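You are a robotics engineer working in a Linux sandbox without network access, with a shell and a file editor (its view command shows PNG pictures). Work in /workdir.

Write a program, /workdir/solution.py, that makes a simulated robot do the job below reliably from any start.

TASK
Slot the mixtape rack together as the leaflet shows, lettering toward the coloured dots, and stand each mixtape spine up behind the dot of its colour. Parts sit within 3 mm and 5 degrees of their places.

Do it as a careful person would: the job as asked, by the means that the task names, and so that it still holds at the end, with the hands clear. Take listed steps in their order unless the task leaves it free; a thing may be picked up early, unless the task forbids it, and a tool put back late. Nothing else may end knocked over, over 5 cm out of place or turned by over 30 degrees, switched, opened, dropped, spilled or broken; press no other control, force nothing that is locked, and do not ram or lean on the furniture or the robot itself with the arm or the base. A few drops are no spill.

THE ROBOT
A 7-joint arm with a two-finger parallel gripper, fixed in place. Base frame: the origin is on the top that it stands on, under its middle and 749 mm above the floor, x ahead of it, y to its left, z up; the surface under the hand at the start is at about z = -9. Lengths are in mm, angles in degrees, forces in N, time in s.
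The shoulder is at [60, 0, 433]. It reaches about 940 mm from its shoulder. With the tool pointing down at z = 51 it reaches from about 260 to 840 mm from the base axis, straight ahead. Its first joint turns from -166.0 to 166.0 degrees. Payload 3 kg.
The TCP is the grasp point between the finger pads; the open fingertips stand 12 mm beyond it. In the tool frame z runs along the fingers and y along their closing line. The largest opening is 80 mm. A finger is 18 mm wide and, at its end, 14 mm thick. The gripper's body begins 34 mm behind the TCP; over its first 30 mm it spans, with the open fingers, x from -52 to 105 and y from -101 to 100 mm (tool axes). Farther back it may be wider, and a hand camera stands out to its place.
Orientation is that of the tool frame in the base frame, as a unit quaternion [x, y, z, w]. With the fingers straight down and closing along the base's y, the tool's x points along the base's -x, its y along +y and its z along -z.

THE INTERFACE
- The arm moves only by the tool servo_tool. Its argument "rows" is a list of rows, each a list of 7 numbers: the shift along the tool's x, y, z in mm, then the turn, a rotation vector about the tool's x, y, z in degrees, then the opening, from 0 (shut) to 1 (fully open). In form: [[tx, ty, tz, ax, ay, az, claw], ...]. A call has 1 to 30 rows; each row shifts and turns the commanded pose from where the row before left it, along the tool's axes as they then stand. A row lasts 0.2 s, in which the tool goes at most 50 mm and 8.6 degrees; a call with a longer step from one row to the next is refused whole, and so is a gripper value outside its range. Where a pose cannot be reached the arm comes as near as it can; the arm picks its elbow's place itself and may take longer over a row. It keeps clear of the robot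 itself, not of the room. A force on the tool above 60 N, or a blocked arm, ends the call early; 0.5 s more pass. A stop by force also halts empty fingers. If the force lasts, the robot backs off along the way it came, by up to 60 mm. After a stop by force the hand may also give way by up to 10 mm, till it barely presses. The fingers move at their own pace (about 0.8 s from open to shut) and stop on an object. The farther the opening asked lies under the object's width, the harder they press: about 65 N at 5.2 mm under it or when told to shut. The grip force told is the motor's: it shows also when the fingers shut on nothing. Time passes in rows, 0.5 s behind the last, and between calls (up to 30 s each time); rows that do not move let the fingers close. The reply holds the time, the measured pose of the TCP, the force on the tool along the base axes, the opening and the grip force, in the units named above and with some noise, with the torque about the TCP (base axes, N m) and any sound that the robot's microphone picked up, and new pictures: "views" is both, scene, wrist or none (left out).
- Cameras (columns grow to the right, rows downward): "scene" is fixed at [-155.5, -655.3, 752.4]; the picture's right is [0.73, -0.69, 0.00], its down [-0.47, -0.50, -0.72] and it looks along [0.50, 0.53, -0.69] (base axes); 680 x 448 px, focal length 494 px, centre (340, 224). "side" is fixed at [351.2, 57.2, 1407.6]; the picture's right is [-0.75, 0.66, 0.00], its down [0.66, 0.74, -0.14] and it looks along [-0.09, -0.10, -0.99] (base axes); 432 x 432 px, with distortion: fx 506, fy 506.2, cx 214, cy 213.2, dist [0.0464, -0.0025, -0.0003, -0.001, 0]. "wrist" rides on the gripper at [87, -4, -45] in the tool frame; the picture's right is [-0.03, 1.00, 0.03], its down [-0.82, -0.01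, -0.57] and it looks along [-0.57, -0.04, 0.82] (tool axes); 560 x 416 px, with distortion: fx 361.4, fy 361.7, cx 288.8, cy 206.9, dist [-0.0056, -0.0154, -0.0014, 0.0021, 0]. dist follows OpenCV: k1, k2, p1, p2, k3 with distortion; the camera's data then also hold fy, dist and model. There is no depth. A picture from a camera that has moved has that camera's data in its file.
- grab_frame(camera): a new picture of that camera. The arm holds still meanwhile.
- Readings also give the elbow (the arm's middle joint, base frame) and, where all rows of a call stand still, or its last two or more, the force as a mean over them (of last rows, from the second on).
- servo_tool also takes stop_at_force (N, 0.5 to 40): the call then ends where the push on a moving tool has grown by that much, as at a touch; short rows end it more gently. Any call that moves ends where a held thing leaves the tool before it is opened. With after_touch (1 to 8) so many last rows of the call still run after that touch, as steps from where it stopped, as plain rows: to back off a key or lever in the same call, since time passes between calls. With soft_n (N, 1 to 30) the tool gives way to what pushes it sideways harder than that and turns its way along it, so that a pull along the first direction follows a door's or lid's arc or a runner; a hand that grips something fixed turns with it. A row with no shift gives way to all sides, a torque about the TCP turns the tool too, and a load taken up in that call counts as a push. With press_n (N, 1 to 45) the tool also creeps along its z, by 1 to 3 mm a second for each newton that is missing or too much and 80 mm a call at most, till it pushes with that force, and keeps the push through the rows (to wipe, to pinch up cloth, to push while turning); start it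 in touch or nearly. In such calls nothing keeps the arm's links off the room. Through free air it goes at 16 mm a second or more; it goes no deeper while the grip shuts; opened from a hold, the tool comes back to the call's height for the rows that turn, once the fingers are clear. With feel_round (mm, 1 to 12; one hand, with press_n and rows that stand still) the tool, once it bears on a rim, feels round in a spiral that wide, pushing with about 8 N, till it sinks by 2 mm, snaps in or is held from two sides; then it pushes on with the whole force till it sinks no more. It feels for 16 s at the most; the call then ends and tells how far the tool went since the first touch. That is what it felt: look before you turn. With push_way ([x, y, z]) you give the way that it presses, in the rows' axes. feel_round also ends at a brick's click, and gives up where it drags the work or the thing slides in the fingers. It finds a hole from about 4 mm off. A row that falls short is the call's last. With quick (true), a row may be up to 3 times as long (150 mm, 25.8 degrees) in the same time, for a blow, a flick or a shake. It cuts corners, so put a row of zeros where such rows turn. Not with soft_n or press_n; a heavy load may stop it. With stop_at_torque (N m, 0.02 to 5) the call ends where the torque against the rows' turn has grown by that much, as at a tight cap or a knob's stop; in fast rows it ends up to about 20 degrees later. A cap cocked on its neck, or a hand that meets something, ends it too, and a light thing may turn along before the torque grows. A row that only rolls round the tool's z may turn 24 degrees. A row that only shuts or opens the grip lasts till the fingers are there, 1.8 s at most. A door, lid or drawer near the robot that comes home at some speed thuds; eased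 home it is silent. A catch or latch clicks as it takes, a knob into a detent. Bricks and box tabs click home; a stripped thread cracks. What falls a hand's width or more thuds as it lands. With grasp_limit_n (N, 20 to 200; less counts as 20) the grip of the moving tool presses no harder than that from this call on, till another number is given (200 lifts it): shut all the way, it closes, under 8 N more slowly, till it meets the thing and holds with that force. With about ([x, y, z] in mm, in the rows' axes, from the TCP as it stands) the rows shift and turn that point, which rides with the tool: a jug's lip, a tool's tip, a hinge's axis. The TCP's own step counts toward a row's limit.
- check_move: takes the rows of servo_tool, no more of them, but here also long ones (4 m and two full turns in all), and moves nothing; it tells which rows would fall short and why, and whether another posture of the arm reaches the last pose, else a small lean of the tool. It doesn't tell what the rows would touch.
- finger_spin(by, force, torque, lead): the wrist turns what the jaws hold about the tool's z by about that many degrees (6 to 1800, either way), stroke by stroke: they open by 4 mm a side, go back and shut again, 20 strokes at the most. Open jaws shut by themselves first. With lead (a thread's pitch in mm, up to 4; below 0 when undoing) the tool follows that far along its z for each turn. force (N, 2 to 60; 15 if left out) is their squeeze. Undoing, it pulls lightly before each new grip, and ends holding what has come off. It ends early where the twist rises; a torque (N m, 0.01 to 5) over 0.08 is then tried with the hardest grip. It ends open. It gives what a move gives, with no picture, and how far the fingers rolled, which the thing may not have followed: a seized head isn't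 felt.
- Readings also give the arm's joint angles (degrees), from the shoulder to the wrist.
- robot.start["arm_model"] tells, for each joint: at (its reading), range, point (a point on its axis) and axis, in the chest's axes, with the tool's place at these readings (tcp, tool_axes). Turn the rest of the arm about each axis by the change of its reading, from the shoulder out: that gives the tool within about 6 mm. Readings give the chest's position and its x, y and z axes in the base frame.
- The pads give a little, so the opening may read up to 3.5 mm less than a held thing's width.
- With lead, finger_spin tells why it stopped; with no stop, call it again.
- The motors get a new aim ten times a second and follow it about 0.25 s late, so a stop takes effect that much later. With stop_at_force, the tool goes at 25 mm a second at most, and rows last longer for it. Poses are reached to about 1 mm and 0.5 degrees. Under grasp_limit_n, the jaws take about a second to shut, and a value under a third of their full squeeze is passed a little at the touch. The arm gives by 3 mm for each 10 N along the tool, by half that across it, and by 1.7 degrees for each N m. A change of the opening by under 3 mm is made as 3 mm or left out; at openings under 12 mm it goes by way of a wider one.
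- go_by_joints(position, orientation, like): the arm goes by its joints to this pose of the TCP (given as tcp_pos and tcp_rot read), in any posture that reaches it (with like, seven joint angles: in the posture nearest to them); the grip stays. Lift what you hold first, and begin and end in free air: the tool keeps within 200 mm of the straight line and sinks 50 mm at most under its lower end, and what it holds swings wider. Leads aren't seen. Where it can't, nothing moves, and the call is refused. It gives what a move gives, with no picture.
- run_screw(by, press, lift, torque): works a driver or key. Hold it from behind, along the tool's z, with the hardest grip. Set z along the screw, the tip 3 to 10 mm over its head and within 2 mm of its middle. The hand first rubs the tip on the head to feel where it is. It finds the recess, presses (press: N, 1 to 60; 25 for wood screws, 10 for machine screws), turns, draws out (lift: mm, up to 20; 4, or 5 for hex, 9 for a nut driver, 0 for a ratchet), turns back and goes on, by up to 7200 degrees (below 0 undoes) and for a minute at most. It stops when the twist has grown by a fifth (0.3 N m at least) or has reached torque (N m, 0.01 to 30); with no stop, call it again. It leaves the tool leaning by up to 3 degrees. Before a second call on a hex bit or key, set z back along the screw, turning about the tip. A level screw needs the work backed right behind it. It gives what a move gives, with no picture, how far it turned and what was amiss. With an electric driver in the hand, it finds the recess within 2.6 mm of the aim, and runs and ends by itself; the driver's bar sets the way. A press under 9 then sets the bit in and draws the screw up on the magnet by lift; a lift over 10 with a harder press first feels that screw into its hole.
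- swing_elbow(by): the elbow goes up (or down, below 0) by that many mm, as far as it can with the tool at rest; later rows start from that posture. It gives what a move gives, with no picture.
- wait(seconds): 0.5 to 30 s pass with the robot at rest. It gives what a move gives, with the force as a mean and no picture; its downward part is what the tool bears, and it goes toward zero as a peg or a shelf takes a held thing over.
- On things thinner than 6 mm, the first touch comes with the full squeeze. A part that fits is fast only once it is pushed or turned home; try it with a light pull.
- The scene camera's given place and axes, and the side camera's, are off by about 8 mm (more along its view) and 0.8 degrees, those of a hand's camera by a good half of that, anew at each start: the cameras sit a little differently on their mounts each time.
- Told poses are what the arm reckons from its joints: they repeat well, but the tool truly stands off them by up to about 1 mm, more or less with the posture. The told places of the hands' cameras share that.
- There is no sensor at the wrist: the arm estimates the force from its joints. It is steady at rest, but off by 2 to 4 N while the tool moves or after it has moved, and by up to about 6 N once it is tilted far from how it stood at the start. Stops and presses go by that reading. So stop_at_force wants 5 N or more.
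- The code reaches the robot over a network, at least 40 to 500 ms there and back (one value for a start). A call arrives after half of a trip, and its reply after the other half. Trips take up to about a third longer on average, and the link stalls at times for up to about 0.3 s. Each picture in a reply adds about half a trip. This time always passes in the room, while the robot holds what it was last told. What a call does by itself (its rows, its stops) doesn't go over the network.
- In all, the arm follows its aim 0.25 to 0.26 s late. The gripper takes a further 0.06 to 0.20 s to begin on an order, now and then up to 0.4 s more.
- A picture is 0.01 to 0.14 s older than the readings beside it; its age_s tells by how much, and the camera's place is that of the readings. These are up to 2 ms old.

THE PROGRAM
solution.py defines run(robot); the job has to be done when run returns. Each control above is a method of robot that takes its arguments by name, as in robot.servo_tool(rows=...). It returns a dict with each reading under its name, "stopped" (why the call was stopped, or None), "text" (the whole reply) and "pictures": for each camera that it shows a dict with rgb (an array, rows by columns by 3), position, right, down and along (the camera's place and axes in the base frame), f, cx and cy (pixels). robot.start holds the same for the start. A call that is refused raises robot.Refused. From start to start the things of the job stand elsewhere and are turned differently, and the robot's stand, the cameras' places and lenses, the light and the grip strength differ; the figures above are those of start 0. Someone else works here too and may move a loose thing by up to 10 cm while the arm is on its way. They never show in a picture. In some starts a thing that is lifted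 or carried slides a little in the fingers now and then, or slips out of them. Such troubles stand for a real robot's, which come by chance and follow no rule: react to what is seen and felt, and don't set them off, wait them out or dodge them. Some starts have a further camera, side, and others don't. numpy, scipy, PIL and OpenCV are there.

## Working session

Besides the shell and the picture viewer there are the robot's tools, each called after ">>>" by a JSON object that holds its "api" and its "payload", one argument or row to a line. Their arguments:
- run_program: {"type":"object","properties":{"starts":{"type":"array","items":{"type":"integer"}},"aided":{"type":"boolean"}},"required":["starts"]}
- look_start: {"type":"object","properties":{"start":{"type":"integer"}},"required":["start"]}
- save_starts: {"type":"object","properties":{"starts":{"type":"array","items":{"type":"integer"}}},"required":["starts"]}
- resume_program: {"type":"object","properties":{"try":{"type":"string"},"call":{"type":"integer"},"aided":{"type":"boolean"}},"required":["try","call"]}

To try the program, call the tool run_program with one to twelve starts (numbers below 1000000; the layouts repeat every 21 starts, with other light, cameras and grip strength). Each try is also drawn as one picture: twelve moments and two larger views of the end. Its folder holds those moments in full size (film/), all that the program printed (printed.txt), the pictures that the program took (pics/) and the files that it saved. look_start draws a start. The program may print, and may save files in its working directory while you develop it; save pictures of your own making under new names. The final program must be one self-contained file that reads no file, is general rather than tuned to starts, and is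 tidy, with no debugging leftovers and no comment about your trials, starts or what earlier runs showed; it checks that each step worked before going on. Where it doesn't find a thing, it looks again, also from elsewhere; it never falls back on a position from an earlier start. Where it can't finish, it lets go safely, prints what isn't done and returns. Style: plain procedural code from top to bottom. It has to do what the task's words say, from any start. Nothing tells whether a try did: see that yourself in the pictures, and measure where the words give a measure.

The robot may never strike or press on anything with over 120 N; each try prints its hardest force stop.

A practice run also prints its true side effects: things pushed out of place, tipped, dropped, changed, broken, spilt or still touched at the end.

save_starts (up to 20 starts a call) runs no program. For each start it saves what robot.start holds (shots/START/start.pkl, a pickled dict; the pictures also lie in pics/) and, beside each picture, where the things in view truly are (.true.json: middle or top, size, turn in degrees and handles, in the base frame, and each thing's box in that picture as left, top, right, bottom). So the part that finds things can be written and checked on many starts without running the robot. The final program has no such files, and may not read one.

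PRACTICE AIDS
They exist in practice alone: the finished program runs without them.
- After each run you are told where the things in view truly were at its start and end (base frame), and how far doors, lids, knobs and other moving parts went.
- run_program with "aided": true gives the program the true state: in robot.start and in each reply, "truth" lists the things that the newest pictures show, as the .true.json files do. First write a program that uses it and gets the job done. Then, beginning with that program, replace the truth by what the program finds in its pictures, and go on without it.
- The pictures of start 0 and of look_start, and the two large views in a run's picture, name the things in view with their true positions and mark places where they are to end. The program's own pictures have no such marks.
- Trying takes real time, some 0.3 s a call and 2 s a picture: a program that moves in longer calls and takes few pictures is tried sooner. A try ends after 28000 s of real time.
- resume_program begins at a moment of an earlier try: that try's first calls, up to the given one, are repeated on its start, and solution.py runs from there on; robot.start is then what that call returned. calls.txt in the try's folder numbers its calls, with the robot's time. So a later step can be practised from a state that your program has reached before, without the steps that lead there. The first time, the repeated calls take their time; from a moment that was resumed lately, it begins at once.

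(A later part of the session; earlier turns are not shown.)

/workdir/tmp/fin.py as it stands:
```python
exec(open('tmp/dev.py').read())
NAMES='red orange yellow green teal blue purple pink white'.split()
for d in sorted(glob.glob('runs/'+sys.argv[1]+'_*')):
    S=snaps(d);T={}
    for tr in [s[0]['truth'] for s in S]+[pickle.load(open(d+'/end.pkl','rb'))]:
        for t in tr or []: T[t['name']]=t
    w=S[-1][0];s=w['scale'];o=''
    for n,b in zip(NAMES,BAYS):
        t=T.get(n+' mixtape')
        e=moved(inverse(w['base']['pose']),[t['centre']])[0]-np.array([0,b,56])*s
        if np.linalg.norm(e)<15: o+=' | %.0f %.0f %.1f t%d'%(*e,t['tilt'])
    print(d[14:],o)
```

>>> {"api": "run_program", "payload": {
  "starts": [42,44,45,48,50,53,55,56,57,59,60,62],
  "aided": true
}}

```text
start 42: the program ran to its end; ended at 861 s after 409 calls; force stops 0; side effects: none; picture: runs/024_start42/film.png
truly, at the start (base frame, mm): rack divider middle [371.0, 243.0, 29.0], turned 169.0 degrees; rack divider middle [363.0, 199.0, 29.0], turned 169.0 degrees; rack divider middle [355.0, 155.0, 29.0], turned 169.0 degrees; rack divider middle [346.0, 111.0, 29.0], turned 169.0 degrees; front rail middle [179.0, -73.0, 17.0], turned 83.0 degrees; rack sign middle [428.0, -128.0, 47.0], turned 79.0 degrees; red mixtape middle [309.0, -476.0, 33.0], turned 169.0 degrees; orange mixtape middle [180.0, -398.0, 33.0], turned 169.0 degrees; yellow mixtape middle [322.0, -406.0, 33.0], turned 169.0 degrees; green mixtape middle [187.0, -362.0, 33.0], turned 169.0 degrees; teal mixtape middle [335.0, -336.0, 33.0], turned 169.0 degrees; blue mixtape middle [174.0, -433.0, 33.0], turned 169.0 degrees; purple mixtape middle [315.0, -441.0, 33.0], turned 169.0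 degrees; pink mixtape middle [328.0, -371.0, 33.0], turned 169.0 degrees; white mixtape middle [193.0, -327.0, 33.0], turned 168.0 degrees; tape rack base middle [306.0, -105.0, 16.0], turned -101.0 degrees
truly, at the end (base frame, mm): rack divider middle [276.0, -262.0, 33.0], turned 170.0 degrees; rack divider middle [295.0, -158.0, 33.0], turned 170.0 degrees; rack divider middle [314.0, -55.0, 33.0], turned 170.0 degrees; rack divider middle [332.0, 48.0, 34.0], turned 170.0 degrees; front rail middle [248.0, -97.0, 45.0], turned 80.0 degrees; rack sign middle [360.0, -117.0, 75.0], turned -100.0 degrees; red mixtape middle [288.0, -419.0, 18.0], turned 171.0 degrees; orange mixtape middle [328.0, 29.0, 53.0], turned -11.0 degrees; yellow mixtape middle [316.0, -35.0, 53.0], turned -10.0 degrees; green mixtape middle [187.0, -365.0, 33.0], turned 170.0 degrees; teal mixtape middle [305.0, -107.0, 56.0], turned 169.0 degrees; blue mixtape middle [299.0, -139.0, 53.0], turned -10.0 degrees; purple mixtape middle [291.0, -178.0, 53.0], turned -10.0 degrees; pink mixtape middle [287.0, -210.0, 54.0], turned 170.0 degrees; white mixtape middle [193.0, -330.0, 33.0], turned 169.0 degrees; tape rack base middle [304.0, -107.0, 16.0], turned -100.0 degrees
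the front rail: the fingers don't hold it
the mixtape for dot 1: the fingers don't hold it
the mixtape for dot 2: it isn't seen standing anywhere
gave up

start 44: the program ran to its end; ended at 887 s after 426 calls; force stops 0; side effects: none; picture: runs/024_start44/film.png
truly, at the start (base frame, mm): rack divider middle [406.0, 78.0, 33.0], turned 148.0 degrees; rack divider middle [382.0, 38.0, 33.0], turned 148.0 degrees; rack divider middle [357.0, -2.0, 33.0], turned 148.0 degrees; rack divider middle [332.0, -42.0, 33.0], turned 148.0 degrees; front rail middle [103.0, -170.0, 21.0], turned 58.0 degrees; rack sign middle [323.0, -305.0, 52.0], turned 58.0 degrees; red mixtape middle [77.0, -599.0, 37.0], turned 148.0 degrees; orange mixtape middle [-19.0, -475.0, 37.0], turned 149.0 degrees; yellow mixtape middle [116.0, -536.0, 37.0], turned 148.0 degrees; green mixtape middle [0.0, -443.0, 37.0], turned 148.0 degrees; teal mixtape middle [155.0, -473.0, 37.0], turned 148.0 degrees; blue mixtape middle [-39.0, -507.0, 37.0], turned 148.0 degrees; purple mixtape middle [96.0, -568.0, 37.0], turned 148.0 degrees; pink mixtape middle [135.0, -504.0, 37.0], turned 148.0 degrees; white mixtape middle [20.0, -412.0, 37.0], turned 148.0 degrees; duster middle [-132.0, -682.0, 8.0], its own corners [[-170.0, -635.0, 5.0], [-208.0, -707.0, -6.0], [-28.0, -669.0, -6.0], [-36.0, -580.0, -4.0]], 32% lying open
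truly, at the end (base frame, mm): rack divider middle [126.0, -379.0, 38.0], turned -32.0 degrees; rack divider middle [183.0, -285.0, 38.0], turned 148.0 degrees; rack divider middle [241.0, -192.0, 38.0], turned 148.0 degrees; rack divider middle [298.0, -99.0, 38.0], turned 148.0 degrees; front rail middle [161.0, -207.0, 50.0], turned 58.0 degrees; rack sign middle [263.0, -270.0, 81.0], turned -122.0 degrees; red mixtape middle [220.0, -539.0, 11.0], turned 135.0 degrees; orange mixtape middle [270.0, -146.0, 58.0], turned -31.0 degrees; yellow mixtape middle [252.0, -175.0, 58.0], turned -32.0 degrees; green mixtape middle [230.0, -209.0, 58.0], turned -32.0 degrees; teal mixtape middle [212.0, -239.0, 58.0], turned 147.0 degrees; blue mixtape middle [194.0, -268.0, 58.0], turned 148.0 degrees; purple mixtape middle [173.0, -303.0, 58.0], turned 148.0 degrees; pink mixtape middle [154.0, -332.0, 58.0], turned 148.0 degrees; white mixtape middle [137.0, -361.0, 58.0], turned 148.0 degrees; tape rack base middle [212.0, -239.0, 19.0], turned -122.0 degrees
the mixtape for dot 1: the arm was stopped on its way (the held thing left the tool; the commanded pose is now the measured one)
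the mixtape for dot 1: it isn't seen standing anywhere
gave up

start 45: the program ran to its end; ended at 1018 s after 494 calls; force stops 1, the hardest at 60 N; side effects: none; picture: runs/024_start45/film.png
truly, at the start (base frame, mm): rack divider middle [274.0, 209.0, 39.0], turned -175.0 degrees; rack divider middle [272.0, 162.0, 39.0], turned -175.0 degrees; rack divider middle [283.0, 115.0, 39.0], turned -175.0 degrees; rack divider middle [287.0, 68.0, 39.0], turned -174.0 degrees; front rail middle [180.0, -173.0, 26.0], turned 95.0 degrees; rack sign middle [438.0, -148.0, 58.0], turned 95.0 degrees; red mixtape middle [418.0, -533.0, 43.0], turned -175.0 degrees; orange mixtape middle [266.0, -491.0, 43.0], turned -174.0 degrees; yellow mixtape middle [411.0, -458.0, 43.0], turned -175.0 degrees; green mixtape middle [263.0, -454.0, 43.0], turned -175.0 degrees; teal mixtape middle [404.0, -384.0, 43.0], turned -175.0 degrees; blue mixtape middle [270.0, -528.0, 43.0], turned -175.0 degrees; purple mixtape middle [415.0, -495.0, 43.0], turned -175.0 degrees; pink mixtape middle [408.0, -421.0, 43.0], turned -175.0 degrees; white mixtape middle [259.0, -417.0, 43.0], turned -175.0 degrees; mixtape rack leaflet middle [585.0, -33.0, 125.0], turned -83.0 degrees
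truly, at the end (base frame, mm): rack divider middle [325.0, -325.0, 43.0], turned -175.0 degrees; rack divider middle [315.0, -215.0, 43.0], turned -175.0 degrees; rack divider middle [304.0, -106.0, 43.0], turned -175.0 degrees; rack divider middle [294.0, 4.0, 43.0], turned -175.0 degrees; front rail middle [250.0, -166.0, 56.0], turned 95.0 degrees; rack sign middle [369.0, -155.0, 87.0], turned -85.0 degrees; red mixtape middle [297.0, -17.0, 64.0], turned 5.0 degrees; orange mixtape middle [299.0, -51.0, 64.0], turned -176.0 degrees; yellow mixtape middle [302.0, -85.0, 64.0], turned 5.0 degrees; green mixtape middle [307.0, -126.0, 64.0], turned 6.0 degrees; teal mixtape middle [310.0, -161.0, 64.0], turned -175.0 degrees; blue mixtape middle [312.0, -195.0, 64.0], turned -175.0 degrees; purple mixtape middle [318.0, -236.0, 64.0], turned -174.0 degrees; pink mixtape middle [320.0, -270.0, 64.0], turned 6.0 degrees; white mixtape middle [323.0, -304.0, 64.0], turned -174.0 degrees; tape rack base middle [309.0, -161.0, 25.0], turned -85.0 degrees
Not done: divider 1, divider 4

start 48: the program ran to its end; ended at 1269 s after 503 calls; force stops 0; side effects: none; picture: runs/024_start48/film.png
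truly, at the start (base frame, mm): rack divider middle [255.0, 250.0, 39.0], turned -170.0 degrees; rack divider middle [263.0, 204.0, 39.0], turned 11.0 degrees; rack divider middle [272.0, 158.0, 39.0], turned -170.0 degrees; rack divider middle [280.0, 112.0, 39.0], turned -170.0 degrees; front rail middle [194.0, -131.0, 27.0], turned 110.0 degrees; rack sign middle [447.0, -88.0, 58.0], turned 100.0 degrees; red mixtape middle [469.0, -466.0, 43.0], turned -170.0 degrees; orange mixtape middle [306.0, -440.0, 43.0], turned 11.0 degrees; yellow mixtape middle [446.0, -396.0, 43.0], turned -170.0 degrees; green mixtape middle [300.0, -404.0, 43.0], turned -170.0 degrees; teal mixtape middle [420.0, -325.0, 43.0], turned -170.0 degrees; blue mixtape middle [313.0, -476.0, 43.0], turned -170.0 degrees; purple mixtape middle [453.0, -432.0, 43.0], turned -170.0 degrees; pink mixtape middle [440.0, -359.0, 43.0], turned -170.0 degrees; white mixtape middle [293.0, -367.0, 43.0], turned 10.0 degrees; tape rack base middle [321.0, -111.0, 25.0], turned -80.0 degrees
truly, at the end (base frame, mm): rack divider middle [375.0, -266.0, 44.0], turned 15.0 degrees; rack divider middle [347.0, -161.0, 44.0], turned 15.0 degrees; rack divider middle [319.0, -56.0, 44.0], turned -165.0 degrees; rack divider middle [291.0, 49.0, 44.0], turned -165.0 degrees; front rail middle [276.0, -124.0, 56.0], turned 105.0 degrees; rack sign middle [390.0, -93.0, 87.0], turned -75.0 degrees; red mixtape middle [360.0, -213.0, 64.0], turned -165.0 degrees; orange mixtape middle [305.0, -3.0, 64.0], turned -164.0 degrees; yellow mixtape middle [314.0, -36.0, 64.0], turned 15.0 degrees; green mixtape middle [324.0, -76.0, 64.0], turned 15.0 degrees; teal mixtape middle [333.0, -108.0, 64.0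], turned 14.0 degrees; blue mixtape middle [341.0, -141.0, 64.0], turned -165.0 degrees; purple mixtape middle [351.0, -181.0, 64.0], turned -165.0 degrees; pink mixtape middle [433.0, -317.0, 27.0], turned -162.0 degrees; white mixtape middle [369.0, -246.0, 64.0], turned 15.0 degrees; tape rack base middle [333.0, -108.0, 25.0], turned -75.0 degrees
the mixtape for dot 8: the arm was stopped on its way (the held thing left the tool; the commanded pose is now the measured one)
the mixtape for dot 8: no grip reaches both the part and its place
the mixtape for dot 8: no grip reaches both the part and its place
the mixtape for dot 8: no grip reaches both the part and its place
the mixtape for dot 3: no grip reaches both the part and its place
the mixtape for dot 1: it isn't seen standing anywhere
gave up

start 50: the program ran to its end; ended at 1116 s after 471 calls; force stops 0; side effects: none; picture: runs/024_start50/film.png
truly, at the start (base frame, mm): rack divider middle [330.0, 103.0, 36.0], turned 167.0 degrees; rack divider middle [320.0, 58.0, 36.0], turned 167.0 degrees; rack divider middle [310.0, 13.0, 36.0], turned 167.0 degrees; rack divider middle [300.0, -33.0, 36.0], turned 167.0 degrees; front rail middle [126.0, -225.0, 23.0], turned 77.0 degrees; rack sign middle [375.0, -281.0, 54.0], turned 77.0 degrees; red mixtape middle [239.0, -634.0, 40.0], turned 167.0 degrees; orange mixtape middle [109.0, -549.0, 40.0], turned 167.0 degrees; yellow mixtape middle [255.0, -563.0, 40.0], turned 167.0 degrees; green mixtape middle [118.0, -513.0, 40.0], turned 167.0 degrees; teal mixtape middle [271.0, -491.0, 40.0], turned 167.0 degrees; blue mixtape middle [101.0, -585.0, 40.0], turned 167.0 degrees; purple mixtape middle [247.0, -599.0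, 40.0], turned 167.0 degrees; pink mixtape middle [263.0, -527.0, 40.0], turned 167.0 degrees; white mixtape middle [126.0, -477.0, 40.0], turned 167.0 degrees; tape rack base middle [250.0, -253.0, 22.0], turned -103.0 degrees
truly, at the end (base frame, mm): rack divider middle [215.0, -411.0, 40.0], turned 167.0 degrees; rack divider middle [238.0, -306.0, 40.0], turned 167.0 degrees; rack divider middle [262.0, -200.0, 40.0], turned 167.0 degrees; rack divider middle [286.0, -95.0, 40.0], turned 167.0 degrees; front rail middle [193.0, -240.0, 52.0], turned 77.0 degrees; rack sign middle [308.0, -266.0, 83.0], turned -103.0 degrees; red mixtape middle [282.0, -115.0, 61.0], turned -13.0 degrees; orange mixtape middle [274.0, -148.0, 61.0], turned -13.0 degrees; yellow mixtape middle [268.0, -181.0, 61.0], turned -13.0 degrees; green mixtape middle [258.0, -220.0, 61.0], turned 166.0 degrees; teal mixtape middle [251.0, -253.0, 60.0], turned -13.0 degrees; blue mixtape middle [242.0, -286.0, 60.0], turned 167.0 degrees; purple mixtape middle [234.0, -326.0, 60.0], turned 167.0 degrees; pink mixtape middle [227.0, -359.0, 60.0], turned -13.0 degrees; white mixtape middle [219.0, -392.0, 60.0], turned 168.0 degrees; tape rack base middle [250.0, -253.0, 22.0], turned -103.0 degrees
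the mixtape for dot 3: the fingers don't hold it
Not done: divider 1, divider 4

start 53: the program ran to its end; ended at 977 s after 451 calls; force stops 0; side effects: none; picture: runs/024_start53/film.png
truly, at the start (base frame, mm): rack divider middle [317.0, -56.0, 39.0], turned 173.0 degrees; rack divider middle [312.0, -102.0, 39.0], turned 173.0 degrees; rack divider middle [306.0, -148.0, 39.0], turned 173.0 degrees; rack divider middle [306.0, -195.0, 39.0], turned 173.0 degrees; front rail middle [145.0, -408.0, 27.0], turned -89.0 degrees; rack sign middle [399.0, -435.0, 58.0], turned 83.0 degrees; red mixtape middle [298.0, -801.0, 43.0], turned 173.0 degrees; orange mixtape middle [160.0, -728.0, 43.0], turned 173.0 degrees; yellow mixtape middle [307.0, -728.0, 43.0], turned 173.0 degrees; green mixtape middle [165.0, -691.0, 43.0], turned 173.0 degrees; teal mixtape middle [316.0, -655.0, 43.0], turned 173.0 degrees; blue mixtape middle [156.0, -764.0, 43.0], turned 173.0 degrees; purple mixtape middle [302.0, -764.0, 43.0], turned 173.0 degrees; pink mixtape middle [311.0, -691.0, 43.0], turned 173.0 degrees; white mixtape middle [169.0, -655.0, 43.0], turned 173.0 degrees; mixtape rack leaflet middle [573.0, -265.0, 124.0], turned -100.0 degrees
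truly, at the end (base frame, mm): rack divider middle [252.0, -580.0, 44.0], turned 173.0 degrees; rack divider middle [265.0, -473.0, 44.0], turned 173.0 degrees; rack divider middle [279.0, -365.0, 44.0], turned 173.0 degrees; rack divider middle [292.0, -258.0, 44.0], turned 172.0 degrees; front rail middle [213.0, -412.0, 56.0], turned -97.0 degrees; rack sign middle [330.0, -426.0, 87.0], turned -97.0 degrees; red mixtape middle [289.0, -278.0, 64.0], turned 173.0 degrees; orange mixtape middle [286.0, -312.0, 64.0], turned 174.0 degrees; yellow mixtape middle [281.0, -345.0, 64.0], turned 173.0 degrees; green mixtape middle [276.0, -385.0, 64.0], turned 172.0 degrees; teal mixtape middle [272.0, -419.0, 64.0], turned -7.0 degrees; blue mixtape middle [267.0, -453.0, 63.0], turned 173.0 degrees; purple mixtape middle [263.0, -493.0, 64.0], turned 173.0 degrees; pink mixtape middle [259.0, -527.0, 64.0], turned -6.0 degrees; white mixtape middle [254.0, -560.0, 64.0], turned 174.0 degrees; tape rack base middle [272.0, -419.0, 25.0], turned -97.0 degrees
Not done: divider 4

start 55: the program ran to its end; ended at 1098 s after 473 calls; force stops 0; side effects: none; picture: runs/024_start55/film.png
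truly, at the start (base frame, mm): rack divider middle [272.0, -175.0, 35.0], turned -51.0 degrees; rack divider middle [309.0, -149.0, 35.0], turned -51.0 degrees; rack divider middle [344.0, -120.0, 35.0], turned -51.0 degrees; rack divider middle [380.0, -92.0, 35.0], turned -51.0 degrees; front rail middle [629.0, -49.0, 23.0], turned -141.0 degrees; rack sign middle [472.0, 144.0, 54.0], turned -141.0 degrees; red mixtape middle [789.0, 333.0, 39.0], turned -51.0 degrees; orange mixtape middle [837.0, 189.0, 39.0], turned -51.0 degrees; yellow mixtape middle [734.0, 288.0, 39.0], turned -51.0 degrees; green mixtape middle [809.0, 167.0, 39.0], turned -51.0 degrees; teal mixtape middle [678.0, 243.0, 39.0], turned -51.0 degrees; blue mixtape middle [864.0, 212.0, 39.0], turned -51.0 degrees; purple mixtape middle [765.0, 306.0, 39.0], turned 128.0 degrees; pink mixtape middle [706.0, 265.0, 39.0], turned -51.0 degrees; white mixtape middle [781.0, 144.0, 39.0], turned -51.0 degrees; mixtape rack leaflet middle [312.0, 218.0, 136.0], turned 41.0 degrees
truly, at the end (base frame, mm): rack divider middle [677.0, 146.0, 40.0], turned -51.0 degrees; rack divider middle [595.0, 81.0, 40.0], turned -51.0 degrees; rack divider middle [512.0, 15.0, 40.0], turned -51.0 degrees; rack divider middle [430.0, -51.0, 40.0], turned -51.0 degrees; front rail middle [589.0, 3.0, 52.0], turned -141.0 degrees; rack sign middle [518.0, 93.0, 82.0], turned 39.0 degrees; red mixtape middle [445.0, -38.0, 59.0], turned 128.0 degrees; orange mixtape middle [471.0, -18.0, 60.0], turned -50.0 degrees; yellow mixtape middle [497.0, 2.0, 60.0], turned -52.0 degrees; green mixtape middle [527.0, 28.0, 59.0], turned -51.0 degrees; teal mixtape middle [554.0, 47.0, 59.0], turned 128.0 degrees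; blue mixtape middle [580.0, 68.0, 59.0], turned 129.0 degrees; purple mixtape middle [610.0, 93.0, 59.0], turned 129.0 degrees; pink mixtape middle [636.0, 113.0, 60.0], turned -51.0 degrees; white mixtape middle [662.0, 134.0, 60.0], turned -52.0 degrees; tape rack base middle [553.0, 48.0, 22.0], turned 39.0 degrees
the mixtape for dot 4: the fingers don't hold it
Not done: divider 4, the front rail

start 56: the program ran to its end; ended at 1069 s after 468 calls; force stops 0; side effects: none; picture: runs/024_start56/film.png
truly, at the start (base frame, mm): rack divider middle [317.0, 351.0, 34.0], turned -177.0 degrees; rack divider middle [320.0, 304.0, 34.0], turned -177.0 degrees; rack divider middle [322.0, 257.0, 34.0], turned -177.0 degrees; rack divider middle [325.0, 209.0, 34.0], turned -177.0 degrees; front rail middle [210.0, -34.0, 22.0], turned 102.0 degrees; rack sign middle [467.0, -13.0, 53.0], turned 93.0 degrees; red mixtape middle [431.0, -397.0, 38.0], turned -177.0 degrees; orange mixtape middle [281.0, -349.0, 38.0], turned -177.0 degrees; yellow mixtape middle [427.0, -322.0, 38.0], turned -178.0 degrees; green mixtape middle [279.0, -312.0, 38.0], turned -177.0 degrees; teal mixtape middle [423.0, -248.0, 38.0], turned -177.0 degrees; blue mixtape middle [283.0, -386.0, 38.0], turned -177.0 degrees; purple mixtape middle [429.0, -360.0, 38.0], turned -177.0 degrees; pink mixtape middle [425.0, -285.0, 38.0], turned -177.0 degrees; white mixtape middle [277.0, -274.0, 38.0], turned 3.0 degrees; mixtape rack leaflet middle [625.0, 122.0, 131.0], turned -87.0 degrees
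truly, at the end (base frame, mm): rack divider middle [346.0, -185.0, 39.0], turned -176.0 degrees; rack divider middle [340.0, -75.0, 39.0], turned -177.0 degrees; rack divider middle [334.0, 35.0, 39.0], turned -177.0 degrees; rack divider middle [328.0, 145.0, 39.0], turned -177.0 degrees; front rail middle [277.0, -24.0, 51.0], turned 93.0 degrees; rack sign middle [397.0, -16.0, 83.0], turned -87.0 degrees; red mixtape middle [328.0, 124.0, 59.0], turned 3.0 degrees; orange mixtape middle [330.0, 90.0, 59.0], turned 3.0 degrees; yellow mixtape middle [333.0, 55.0, 59.0], turned 3.0 degrees; green mixtape middle [335.0, 14.0, 59.0], turned 3.0 degrees; teal mixtape middle [337.0, -20.0, 59.0], turned -177.0 degrees; blue mixtape middle [339.0, -54.0, 59.0], turned 3.0 degrees; purple mixtape middle [341.0, -96.0, 59.0], turned 3.0 degrees; pink mixtape middle [343.0, -130.0, 59.0], turned -177.0 degrees; white mixtape middle [344.0, -164.0, 59.0], turned 3.0 degrees; tape rack base middle [337.0, -20.0, 20.0], turned -87.0 degrees
Not done: divider 3, divider 4

start 57: the program ran to its end; ended at 1190 s after 504 calls; force stops 0; side effects: none; picture: runs/024_start57/film.png
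truly, at the start (base frame, mm): rack divider middle [363.0, 217.0, 31.0], turned 166.0 degrees; rack divider middle [351.0, 171.0, 31.0], turned 166.0 degrees; rack divider middle [339.0, 125.0, 31.0], turned 166.0 degrees; rack divider middle [328.0, 79.0, 31.0], turned 166.0 degrees; front rail middle [145.0, -113.0, 19.0], turned 76.0 degrees; rack sign middle [398.0, -177.0, 51.0], turned 76.0 degrees; red mixtape middle [249.0, -535.0, 36.0], turned 166.0 degrees; orange mixtape middle [119.0, -444.0, 36.0], turned 166.0 degrees; yellow mixtape middle [268.0, -463.0, 36.0], turned 166.0 degrees; green mixtape middle [128.0, -408.0, 36.0], turned 166.0 degrees; teal mixtape middle [286.0, -390.0, 36.0], turned 166.0 degrees; blue mixtape middle [110.0, -481.0, 36.0], turned 166.0 degrees; purple mixtape middle [258.0, -499.0, 36.0], turned 166.0 degrees; pink mixtape middle [277.0, -426.0, 36.0], turned 166.0 degrees; white mixtape middle [137.0, -372.0, 36.0], turned 166.0 degrees; tape rack base middle [271.0, -145.0, 17.0], turned -104.0 degrees
truly, at the end (base frame, mm): rack divider middle [231.0, -306.0, 36.0], turned -14.0 degrees; rack divider middle [258.0, -199.0, 36.0], turned 166.0 degrees; rack divider middle [285.0, -92.0, 36.0], turned 166.0 degrees; rack divider middle [312.0, 16.0, 36.0], turned 166.0 degrees; front rail middle [213.0, -130.0, 49.0], turned 76.0 degrees; rack sign middle [330.0, -160.0, 80.0], turned -104.0 degrees; red mixtape middle [308.0, -5.0, 57.0], turned 165.0 degrees; orange mixtape middle [298.0, -38.0, 57.0], turned 166.0 degrees; yellow mixtape middle [291.0, -72.0, 57.0], turned 166.0 degrees; green mixtape middle [280.0, -112.0, 57.0], turned 166.0 degrees; teal mixtape middle [272.0, -146.0, 57.0], turned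 166.0 degrees; blue mixtape middle [263.0, -179.0, 57.0], turned -15.0 degrees; purple mixtape middle [253.0, -219.0, 57.0], turned 166.0 degrees; pink mixtape middle [245.0, -253.0, 57.0], turned -14.0 degrees; white mixtape middle [236.0, -286.0, 57.0], turned 166.0 degrees; tape rack base middle [271.0, -145.0, 17.0], turned -104.0 degrees
the mixtape for dot 5: the fingers don't hold it
Not done: divider 2, divider 4

start 59: the program ran to its end; ended at 1394 s after 626 calls; force stops 1, the hardest at 60 N; side effects: wj mix purple is still touched; picture: runs/024_start59/film.png
truly, at the start (base frame, mm): rack divider middle [341.0, 243.0, 33.0], turned 174.0 degrees; rack divider middle [336.0, 198.0, 33.0], turned 174.0 degrees; rack divider middle [331.0, 152.0, 33.0], turned 174.0 degrees; rack divider middle [326.0, 107.0, 33.0], turned 174.0 degrees; front rail middle [178.0, -101.0, 21.0], turned 84.0 degrees; rack sign middle [427.0, -128.0, 52.0], turned 84.0 degrees; red mixtape middle [334.0, -489.0, 38.0], turned 174.0 degrees; orange mixtape middle [198.0, -420.0, 38.0], turned 174.0 degrees; yellow mixtape middle [342.0, -418.0, 38.0], turned 174.0 degrees; green mixtape middle [195.0, -383.0, 38.0], turned 174.0 degrees; teal mixtape middle [349.0, -346.0, 38.0], turned 174.0 degrees; blue mixtape middle [194.0, -456.0, 38.0], turned 174.0 degrees; purple mixtape middle [338.0, -454.0, 38.0], turned 174.0 degrees; pink mixtape middle [346.0, -382.0, 38.0], turned 174.0 degrees; white mixtape middle [206.0, -348.0, 38.0], turned 174.0 degrees; mixtape rack leaflet middle [583.0, -80.0, 130.0], turned -96.0 degrees
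truly, at the end (base frame, mm): rack divider middle [285.0, -275.0, 38.0], turned -6.0 degrees; rack divider middle [297.0, -169.0, 38.0], turned 174.0 degrees; rack divider middle [308.0, -63.0, 38.0], turned 174.0 degrees; rack divider middle [320.0, 43.0, 38.0], turned 174.0 degrees; front rail middle [245.0, -110.0, 51.0], turned 84.0 degrees; rack sign middle [360.0, -123.0, 80.0], turned -96.0 degrees; red mixtape middle [319.0, 23.0, 60.0], turned -7.0 degrees; orange mixtape middle [315.0, -10.0, 58.0], turned -7.0 degrees; yellow mixtape middle [311.0, -43.0, 58.0], turned 173.0 degrees; green mixtape middle [307.0, -83.0, 59.0], turned -7.0 degrees; teal mixtape middle [303.0, -116.0, 61.0], turned 173.0 degrees; blue mixtape middle [300.0, -149.0, 58.0], turned -6.0 degrees; purple mixtape middle [295.0, -189.0, 58.0], turned 173.0 degrees; pink mixtape middle [295.0, -221.0, 58.0], turned 174.0 degrees; white mixtape middle [288.0, -255.0, 58.0], turned 174.0 degrees; tape rack base middle [302.0, -116.0, 20.0], turned -96.0 degrees
the front rail: the fingers did not get round it
the mixtape for dot 8: the fingers did not get round it
the mixtape for dot 8: the fingers did not get round it
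the mixtape for dot 8: the fingers did not get round it
the mixtape for dot 8: the fingers did not get round it
the mixtape for dot 8: the fingers did not get round it
gave up

start 60: the program ran to its end; ended at 969 s after 460 calls; force stops 0; side effects: wj swift foot tipped; wj swift collar tipped; wj swift knob tipped; picture: runs/024_start60/film.png
truly, at the start (base frame, mm): rack divider middle [308.0, 183.0, 30.0], turned 179.0 degrees; rack divider middle [307.0, 138.0, 30.0], turned 179.0 degrees; rack divider middle [306.0, 92.0, 30.0], turned 179.0 degrees; rack divider middle [305.0, 47.0, 30.0], turned 179.0 degrees; front rail middle [175.0, -172.0, 18.0], turned 89.0 degrees; rack sign middle [425.0, -178.0, 49.0], turned 89.0 degrees; red mixtape middle [363.0, -544.0, 34.0], turned 179.0 degrees; orange mixtape middle [222.0, -487.0, 34.0], turned 179.0 degrees; yellow mixtape middle [365.0, -472.0, 34.0], turned 179.0 degrees; green mixtape middle [223.0, -451.0, 34.0], turned 179.0 degrees; teal mixtape middle [367.0, -400.0, 34.0], turned 0.0 degrees; blue mixtape middle [222.0, -523.0, 34.0], turned 179.0 degrees; purple mixtape middle [364.0, -508.0, 34.0], turned 178.0 degrees; pink mixtape middle [366.0, -436.0, 34.0], turned 179.0 degrees; white mixtape middle [224.0, -415.0, 34.0], turned 179.0 degrees; tape rack base middle [300.0, -175.0, 17.0], turned -91.0 degrees
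truly, at the end (base frame, mm): rack divider middle [297.0, -334.0, 35.0], turned -2.0 degrees; rack divider middle [299.0, -228.0, 35.0], turned 178.0 degrees; rack divider middle [301.0, -122.0, 35.0], turned 178.0 degrees; rack divider middle [304.0, -16.0, 35.0], turned 178.0 degrees; front rail middle [242.0, -174.0, 47.0], turned 89.0 degrees; rack sign middle [358.0, -177.0, 77.0], turned -91.0 degrees; red mixtape middle [304.0, -36.0, 54.0], turned -1.0 degrees; orange mixtape middle [303.0, -70.0, 55.0], turned -2.0 degrees; yellow mixtape middle [302.0, -102.0, 55.0], turned -2.0 degrees; green mixtape middle [301.0, -142.0, 54.0], turned -1.0 degrees; teal mixtape middle [301.0, -175.0, 55.0], turned -1.0 degrees; blue mixtape middle [299.0, -208.0, 55.0], turned 179.0 degrees; purple mixtape middle [299.0, -248.0, 54.0], turned 179.0 degrees; pink mixtape middle [299.0, -281.0, 55.0], turned -1.0 degrees; white mixtape middle [297.0, -314.0, 55.0], turned 178.0 degrees; tape rack base middle [300.0, -175.0, 17.0], turned -91.0 degrees
Not done: divider 4

start 62: the program ran to its end; ended at 1219 s after 480 calls; force stops 0; side effects: none; picture: runs/024_start62/film.png
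truly, at the start (base frame, mm): rack divider middle [308.0, -615.0, 34.0], turned 0.0 degrees; rack divider middle [314.0, -569.0, 34.0], turned 0.0 degrees; rack divider middle [308.0, -523.0, 34.0], turned -179.0 degrees; rack divider middle [307.0, -476.0, 34.0], turned 0.0 degrees; front rail middle [432.0, -250.0, 22.0], turned -90.0 degrees; rack sign middle [178.0, -252.0, 53.0], turned -90.0 degrees; red mixtape middle [230.0, 121.0, 39.0], turned 1.0 degrees; orange mixtape middle [375.0, 68.0, 39.0], turned 0.0 degrees; yellow mixtape middle [231.0, 48.0, 39.0], turned 0.0 degrees; green mixtape middle [375.0, 31.0, 39.0], turned 0.0 degrees; teal mixtape middle [231.0, -25.0, 39.0], turned 0.0 degrees; blue mixtape middle [375.0, 104.0, 39.0], turned 0.0 degrees; purple mixtape middle [230.0, 85.0, 39.0], turned 0.0 degrees; pink mixtape middle [238.0, 12.0, 39.0], turned 0.0 degrees; white mixtape middle [375.0, -5.0, 39.0], turned 0.0 degrees; mixtape rack leaflet middle [27.0, -508.0, 123.0], turned 89.0 degrees
truly, at the end (base frame, mm): rack divider middle [304.0, -91.0, 39.0], turned 0.0 degrees; rack divider middle [305.0, -199.0, 39.0], turned 0.0 degrees; rack divider middle [306.0, -306.0, 39.0], turned -180.0 degrees; rack divider middle [306.0, -414.0, 39.0], turned 0.0 degrees; front rail middle [364.0, -252.0, 51.0], turned -90.0 degrees; rack sign middle [247.0, -253.0, 82.0], turned 90.0 degrees; red mixtape middle [307.0, -393.0, 59.0], turned 0.0 degrees; orange mixtape middle [305.0, -360.0, 60.0], turned 179.0 degrees; yellow mixtape middle [305.0, -326.0, 59.0], turned 0.0 degrees; green mixtape middle [305.0, -286.0, 60.0], turned -179.0 degrees; teal mixtape middle [306.0, -252.0, 59.0], turned 0.0 degrees; blue mixtape middle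 [305.0, -218.0, 59.0], turned -180.0 degrees; purple mixtape middle [305.0, -178.0, 59.0], turned -1.0 degrees; pink mixtape middle [305.0, -144.0, 59.0], turned 0.0 degrees; white mixtape middle [304.0, -111.0, 60.0], turned 1.0 degrees; tape rack base middle [305.0, -252.0, 21.0], turned 90.0 degrees
the mixtape for dot 5: the arm refused a move (it found no way there; nothing moved)
the mixtape for dot 5: there is no clear way for the arm
The rack is built and all mixtapes are in their places.
```

```bash
cd /workdir; grep -e '!!' -e TROUBLE -e UNKNOWN -e FINAL runs/024_*/log.txt | cut -c10-230 | sed 's/the commanded pose is now the measured one//; s/.log.txt//' | uniq; python3 tmp/fin.py 024; python3 tmp/lv.py 024
```

```text
start42:TROUBLE the front rail the fingers don't hold it [167.0 -175.7 27.8 -117.6 -104.5 -31.4]
start42:UNKNOWN purple mixtape [315.0, -441.0, 33.0] 169.0 0 [0.0, 66.0]
start42:  !! 607.1 {'heard': 'thud', 'stopped in row 25': 'the held thing left the tool; '} [302.9, -476.4, 200.4]
start42:TROUBLE the mixtape for dot 1 the fingers don't hold it [302.9 -476.4 200.4 15.2 169.3 -1.7]
start42:UNKNOWN red mixtape [288.0, -419.0, 18.0] 171.0 90 [10.0, 26.0]
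start42:TROUBLE the mixtape for dot 2 it isn't seen standing anywhere [323.8 -110.6 154.7 -15.7 -168.8 -0.9]
start44:  !! 865.3 {'heard': 'thud'} [159.3, -549.0, 219.3]
start44:TROUBLE the mixtape for dot 1 the arm was stopped on its way (the held thing left the tool; ) [159.3 -549.0 219.3 11.1 169.5 -2.2]
start44:UNKNOWN red mixtape [220.0, -539.0, 11.0] 135.0 92 [-7.0, 30.0]
start44:TROUBLE the mixtape for dot 1 it isn't seen standing anywhere [196.8 -251.7 306.1 -146.9 -67.6 -44.0]
start45:  !! 52.7 {'stopped in row 5': 'the force on the tool passed its limit at 60 N (the readings are from after the stop); the commanded pose is now the measured on [307.2, -144.0, 53.3]
start45:FINAL [0.7 0.7 3.3 0.7 0.9 0.8 0.3 0.7 1.5 0.8 0.3 1.1 1.8 4.4 1.0]
start45:FINAL [0.8 0.7 2.4 0.7 0.9 0.9 0.2 0.6 1.8 0.9 0.6 1.1 2.1 4.1 1.5]
start45:FINAL [0.9 0.8 4.7 0.8 1.0 0.9 0.3 0.6 1.7 1.1 0.6 1.2 1.5 4.3 1.3]
start48:  !! 812.2 {'heard': 'thud'} [407.1, -294.7, 220.4]
start48:TROUBLE the mixtape for dot 8 the arm was stopped on its way (the held thing left the tool; ) [407.1 -294.7 220.4 -18.7 168.3 0.8]
start48:UNKNOWN pink mixtape [433.0, -317.0, 27.0] -162.0 90 [19.0, 35.0]
start48:TROUBLE the mixtape for dot 8 no grip reaches both the part and its place [405.6 -267.7 307.5 -105.3 -128.8 -19.4]
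start48:UNKNOWN pink mixtape [433.0, -317.0, 27.0] -162.0 90 [19.0, 35.0]
start48:TROUBLE the mixtape for dot 8 no grip reaches both the part and its place [404.1 -240.6 307.9 -105.3 -128.7 -19.2]
start48:UNKNOWN pink mixtape [433.0, -317.0, 27.0] -162.0 90 [19.0, 35.0]
start48:TROUBLE the mixtape for dot 8 no grip reaches both the part and its place [402.2 -213.7 307.3 -105.3 -128.8 -19.4]
start48:UNKNOWN pink mixtape [433.0, -317.0, 27.0] -162.0 90 [19.0, 35.0]
start48:TROUBLE the mixtape for dot 3 no grip reaches both the part and its place [342.2 -140.1 164.7 -23.6 178.3 -0.2]
start48:UNKNOWN pink mixtape [433.0, -317.0, 27.0] -162.0 90 [19.0, 35.0]
start48:TROUBLE the mixtape for dot 1 it isn't seen standing anywhere [344.7 -182.2 165.6 -23.3 177.9 -0.2]
start50:  !! 855.6 {'heard': 'thud', 'stopped in row 29': 'the held thing left the tool; '} [247.3, -561.4, 208.4]
start50:TROUBLE the mixtape for dot 3 the fingers don't hold it [247.3 -561.4 208.4 18.6 169.1 -1.4]
start50:FINAL [0.3 1.0 2.8 0.7 0.7 1.1 0.4 0.4 0.8 0.6 0.3 1.5 2.8 0.8 1.4]
start50:FINAL [0.5 0.7 3.0 0.5 0.9 1.0 0.5 0.5 0.8 1.1 0.2 2.0 3.6 1.1 1.5]
start50:FINAL [0.7 0.7 4.5 0.5 0.8 1.0 0.6 0.4 0.7 1.1 0.1 1.7 3.7 0.9 1.6]
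start53:FINAL [0.7 1.0 3.7 0.4 0.3 0.5 0.8 0.5 1.3 0.6 1.2 0.8 0.8 3.7 0.2]
start53:FINAL [0.7 1.0 0.6 0.5 0.5 0.4 0.9 0.5 1.3 0.6 1.3 1.1 0.7 4.5 0.5]
start53:FINAL [0.7 1.1 0.2 0.5 0.6 0.4 1.0 0.5 1.5 0.8 1.3 1.1 0.7 4.2 0.3]
start55:  !! 727.9 {'heard': 'thud', 'stopped in row 27': 'the held thing left the tool; '} [809.0, 166.6, 192.5]
start55:TROUBLE the mixtape for dot 4 the fingers don't hold it [809.0 166.6 192.5 162.4 -77.5 0.5]
start55:FINAL [0.7 0.7 0.5 0.8 0.8 0.9 4.3 1.6 0.3 0.2 0.9 0.8 0.2 1.2 0.4]
start55:FINAL [0.7 0.7 0.5 0.8 0.8 0.8 3.8 3.3 0.5 0.4 1.1 0.7 0.2 0.8 0.4]
start55:FINAL [0.6 0.7 0.8 0.8 0.9 0.9 3.7 3.4 0.5 0.5 1.2 0.8 0.1 1.2 0.5]
start56:FINAL [0.3 0.5 1.3 0.3 1.6 2.1 0.8 1.4 0.5 0.5 3.4 0.3 1.6 0.6 0.6]
start56:FINAL [0.5 0.4 1.4 0.3 1.5 2.9 0.9 2.1 0.4 0.5 3.2 0.2 1.9 0.5 0.6]
start56:FINAL [0.6 0.4 1.2 0.3 1.5 2.6 0.9 4.6 0.5 0.6 3.3 0.2 1.6 0.4 0.6]
start57:  !! 739.0 {'stopped in row 5': 'the held thing left the tool; '} [299.7, -393.2, 105.2]
start57:TROUBLE the mixtape for dot 5 the fingers don't hold it [299.7 -393.2 105.2 -176.4 21.4 15.9]
start57:FINAL [0.8 0.3 0.9 0.9 0.6 1.8 1.9 0.8 0.8 0.7 0.7 1.1 0.4 3.2 0.5]
start57:FINAL [1.1 0.3 0.8 0.9 0.7 2.0 2.5 1.4 0.8 0.7 0.8 1.0 0.4 5.4 0.5]
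start57:FINAL [1.3 0.3 0.6 0.8 0.6 1.9 3.2 1.8 0.7 0.6 1.0 0.9 0.3 5.3 0.4]
start59:  !! 57.7 {'stopped in row 5': 'the force on the tool passed its limit at 60 N (the readings are from after the stop); the commanded pose is now the measured on [304.0, -98.7, 47.9]
start59:TROUBLE the front rail the fingers did not get round it [167.3 -190.9 32.7 -117.0 -105.1 -31.4]
start59:FINAL [0.6 1.2 4.1 3.0 3.1 3.6 0.7 3.3 0.4 0.6 2.7 0.8 1.0 1.8 0.7]
start59:TROUBLE the mixtape for dot 8 the fingers did not get round it [301.8 -221.2 104.3 -10.3 -179.6 3.6]
start59:TROUBLE the mixtape for dot 8 the fingers did not get round it [295.2 -220.1 104.1 -9.5 -179.6 3.6]
start59:TROUBLE the mixtape for dot 8 the fingers did not get round it [289.8 -218.6 104.0 -9.3 -179.4 2.7]
start59:UNKNOWN rack divider [308.0, -63.0, 38.0] 174.0 1 [9.0, 67.0]
start59:TROUBLE the mixtape for dot 8 the fingers did not get round it [308.1 -222.0 103.9 -9.7 -179.6 2.7]
start59:TROUBLE the mixtape for dot 8 the fingers did not get round it [274.1 -217.7 105.5 -9.5 -169.4 2.7]
start60:FINAL [1.0 0.6 0.6 0.6 1.0 0.5 0.6 0.5 0.5 0.9 0.8 1.0 1.1 2.3 0.9]
start60:FINAL [1.1 0.8 0.7 0.7 1.4 0.4 0.7 1.0 1.0 1.1 0.7 0.9 1.4 3.7 1.0]
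start60:FINAL [1.3 0.9 0.7 0.8 1.7 0.7 0.9 0.9 1.1 1.2 0.8 1.3 1.3 3.4 0.9]
start62:TROUBLE the mixtape for dot 5 the arm refused a move (it found no way there; nothing moved) [218.4 -8.2 140.4 -177.3 13.5 0.9]
start62:  !! 1010.3 {'stopped in row 17': "the arm was blocked (arm near the robot's body); "} [221.8, 1.3, 141.5]
start62:TROUBLE the mixtape for dot 5 there is no clear way for the arm [211.8 -236.3 359.2 -131.0 118.5 6.4]
start62:FINAL [0.4 0.9 0.7 0.9 0.6 0.8 2.3 0.3 0.5 0.8 0.4 2.9 1.0 1.2 0.1]
start62:FINAL [0.8 1.0 0.7 0.9 0.6 1.1 2.1 0.3 0.7 0.6 0.6 1.3 1.1 1.0 0.3]
start62:FINAL [1.0 1.0 0.7 0.9 0.5 1.0 2.1 0.5 0.7 0.8 0.4 1.5 1.0 1.0 0.3]
42  | -1 0 0.7 t0 | 1 -0 3.2 t0 | 1 0 -0.1 t0 | 0 0 -0.4 t0 | 2 1 0.4 t1
44  | 0 -2 2.3 t0 | 0 -2 2.3 t0 | -0 -1 2.2 t0 | 0 -2 2.2 t0 | 0 -2 2.2 t0 | 1 -1 2.1 t0 | 0 -2 2.1 t0 | 1 -1 2.0 t0
45  | 1 0 0.8 t1 | 0 0 0.7 t0 | -0 1 0.6 t0 | 1 1 0.5 t0 | 1 -0 0.5 t0 | -0 0 0.4 t0 | 2 0 0.3 t0 | 1 0 0.2 t0 | 1 1 0.2 t0
48  | 0 -0 0.4 t0 | 0 -0 0.4 t0 | -0 -1 0.3 t0 | 0 -0 0.3 t0 | -1 -0 0.2 t0 | -1 -1 0.1 t0 | -1 -0 0.0 t0
50  | 0 -0 0.9 t0 | -0 -0 0.9 t0 | 1 -0 1.0 t0 | 0 0 1.0 t0 | 1 0 0.0 t0 | -1 -0 0.1 t0 | 0 -0 0.1 t0 | 1 -0 0.2 t0 | 0 -0 0.2 t0
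53  | -0 -0 0.3 t1 | 1 -1 0.3 t1 | 0 -0 0.3 t0 | 0 0 0.3 t0 | 0 -0 0.3 t0 | -1 -1 -0.7 t0 | 0 0 0.3 t0 | 1 -0 0.2 t0 | -0 0 0.2 t0
55  | 0 -0 0.5 t0 | -0 -0 1.5 t0 | -1 -0 1.4 t0 | 1 -0 0.4 t0 | -1 -0 0.3 t0 | -1 -1 0.3 t0 | 0 -0 0.2 t0 | -0 -0 1.2 t0 | -0 -1 1.2 t0
56  | -0 -0 -0.4 t0 | -0 -0 -0.3 t0 | 1 -1 -0.2 t0 | 0 -1 -0.1 t0 | 0 -0 0.0 t0 | 1 -0 0.1 t0 | 0 -1 0.3 t0 | 0 -0 0.4 t0 | -1 -0 0.5 t0
57  | 0 -1 0.1 t0 | -1 -0 0.2 t0 | 0 -1 0.2 t0 | -1 -0 0.2 t1 | -0 -1 0.2 t0 | -1 -0 0.2 t0 | -1 0 0.3 t0 | -0 0 0.3 t0 | -1 1 0.3 t0
59  | 2 0 1.3 t1 | 1 0 -0.6 t0 | 1 0 -0.5 t0 | 1 0 0.6 t1 | 1 0 2.7 t1 | 1 0 -0.2 t1 | 1 -0 -0.1 t0 | 4 1 -0.0 t2 | 1 0 0.1 t0
60  | 0 -0 -1.3 t0 | -0 -1 -0.3 t1 | -0 0 -0.4 t0 | -0 0 -1.5 t0 | 0 0 -0.6 t0 | -1 0 -0.6 t0 | -0 0 -1.7 t0 | 1 0 -0.8 t0 | -1 1 -0.9 t0
62  | -1 -1 -0.3 t0 | 1 -0 0.7 t0 | 1 -1 -0.4 t0 | 1 -0 0.6 t1 | -1 -0 -0.5 t0 | 0 -1 -0.5 t0 | 0 -0 -0.6 t0 | 0 -1 -0.6 t0 | 1 -0 0.3 t0
024_start42 level -2.864 touch 3.582 -> 0.8 true 0.3 scale 0.938/0.938 16 True 0.29 orange
024_start44 level 2.061 touch 0.877 -> 2.9 true 3.1 scale 0.978/0.978 16 True 0.27 orange
024_start45 level 9.177 touch -0.21 -> 8.9 true 8.9 scale 0.980/0.981 16 True 0.09 orange
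024_start48 level 3.023 touch 6.569 -> 9.7 true 9.3 scale 0.968/0.970 16 True 0.26 orange
024_start50 level 6.686 touch -0.298 -> 6.4 true 6.2 scale 0.964/0.965 16 True 0.26 orange
024_start53 level 10.071 touch -0.52 -> 9.6 true 9.5 scale 0.968/0.968 16 True 0.37 orange
024_start55 level 6.089 touch 0.411 -> 6.5 true 6.3 scale 0.939/0.941 16 True 0.24 orange
024_start56 level 5.066 touch -0.772 -> 4.4 true 4.0 scale 0.981/0.981 16 True 0.29 orange
024_start57 level 1.247 touch 0.504 -> 1.7 true 1.0 scale 0.990/0.989 16 True 0.30 orange
024_start59 level 2.07 touch 2.486 -> 4.5 true 4.1 scale 0.950/0.951 16 True 0.27 orange
024_start60 level 2.741 touch -0.146 -> 2.6 true 1.1 scale 0.947/0.949 16 True 0.27 pink
024_start62 level 5.482 touch -0.295 -> 5.2 true 4.8 scale 0.960/0.962 16 True 0.18 orange
```

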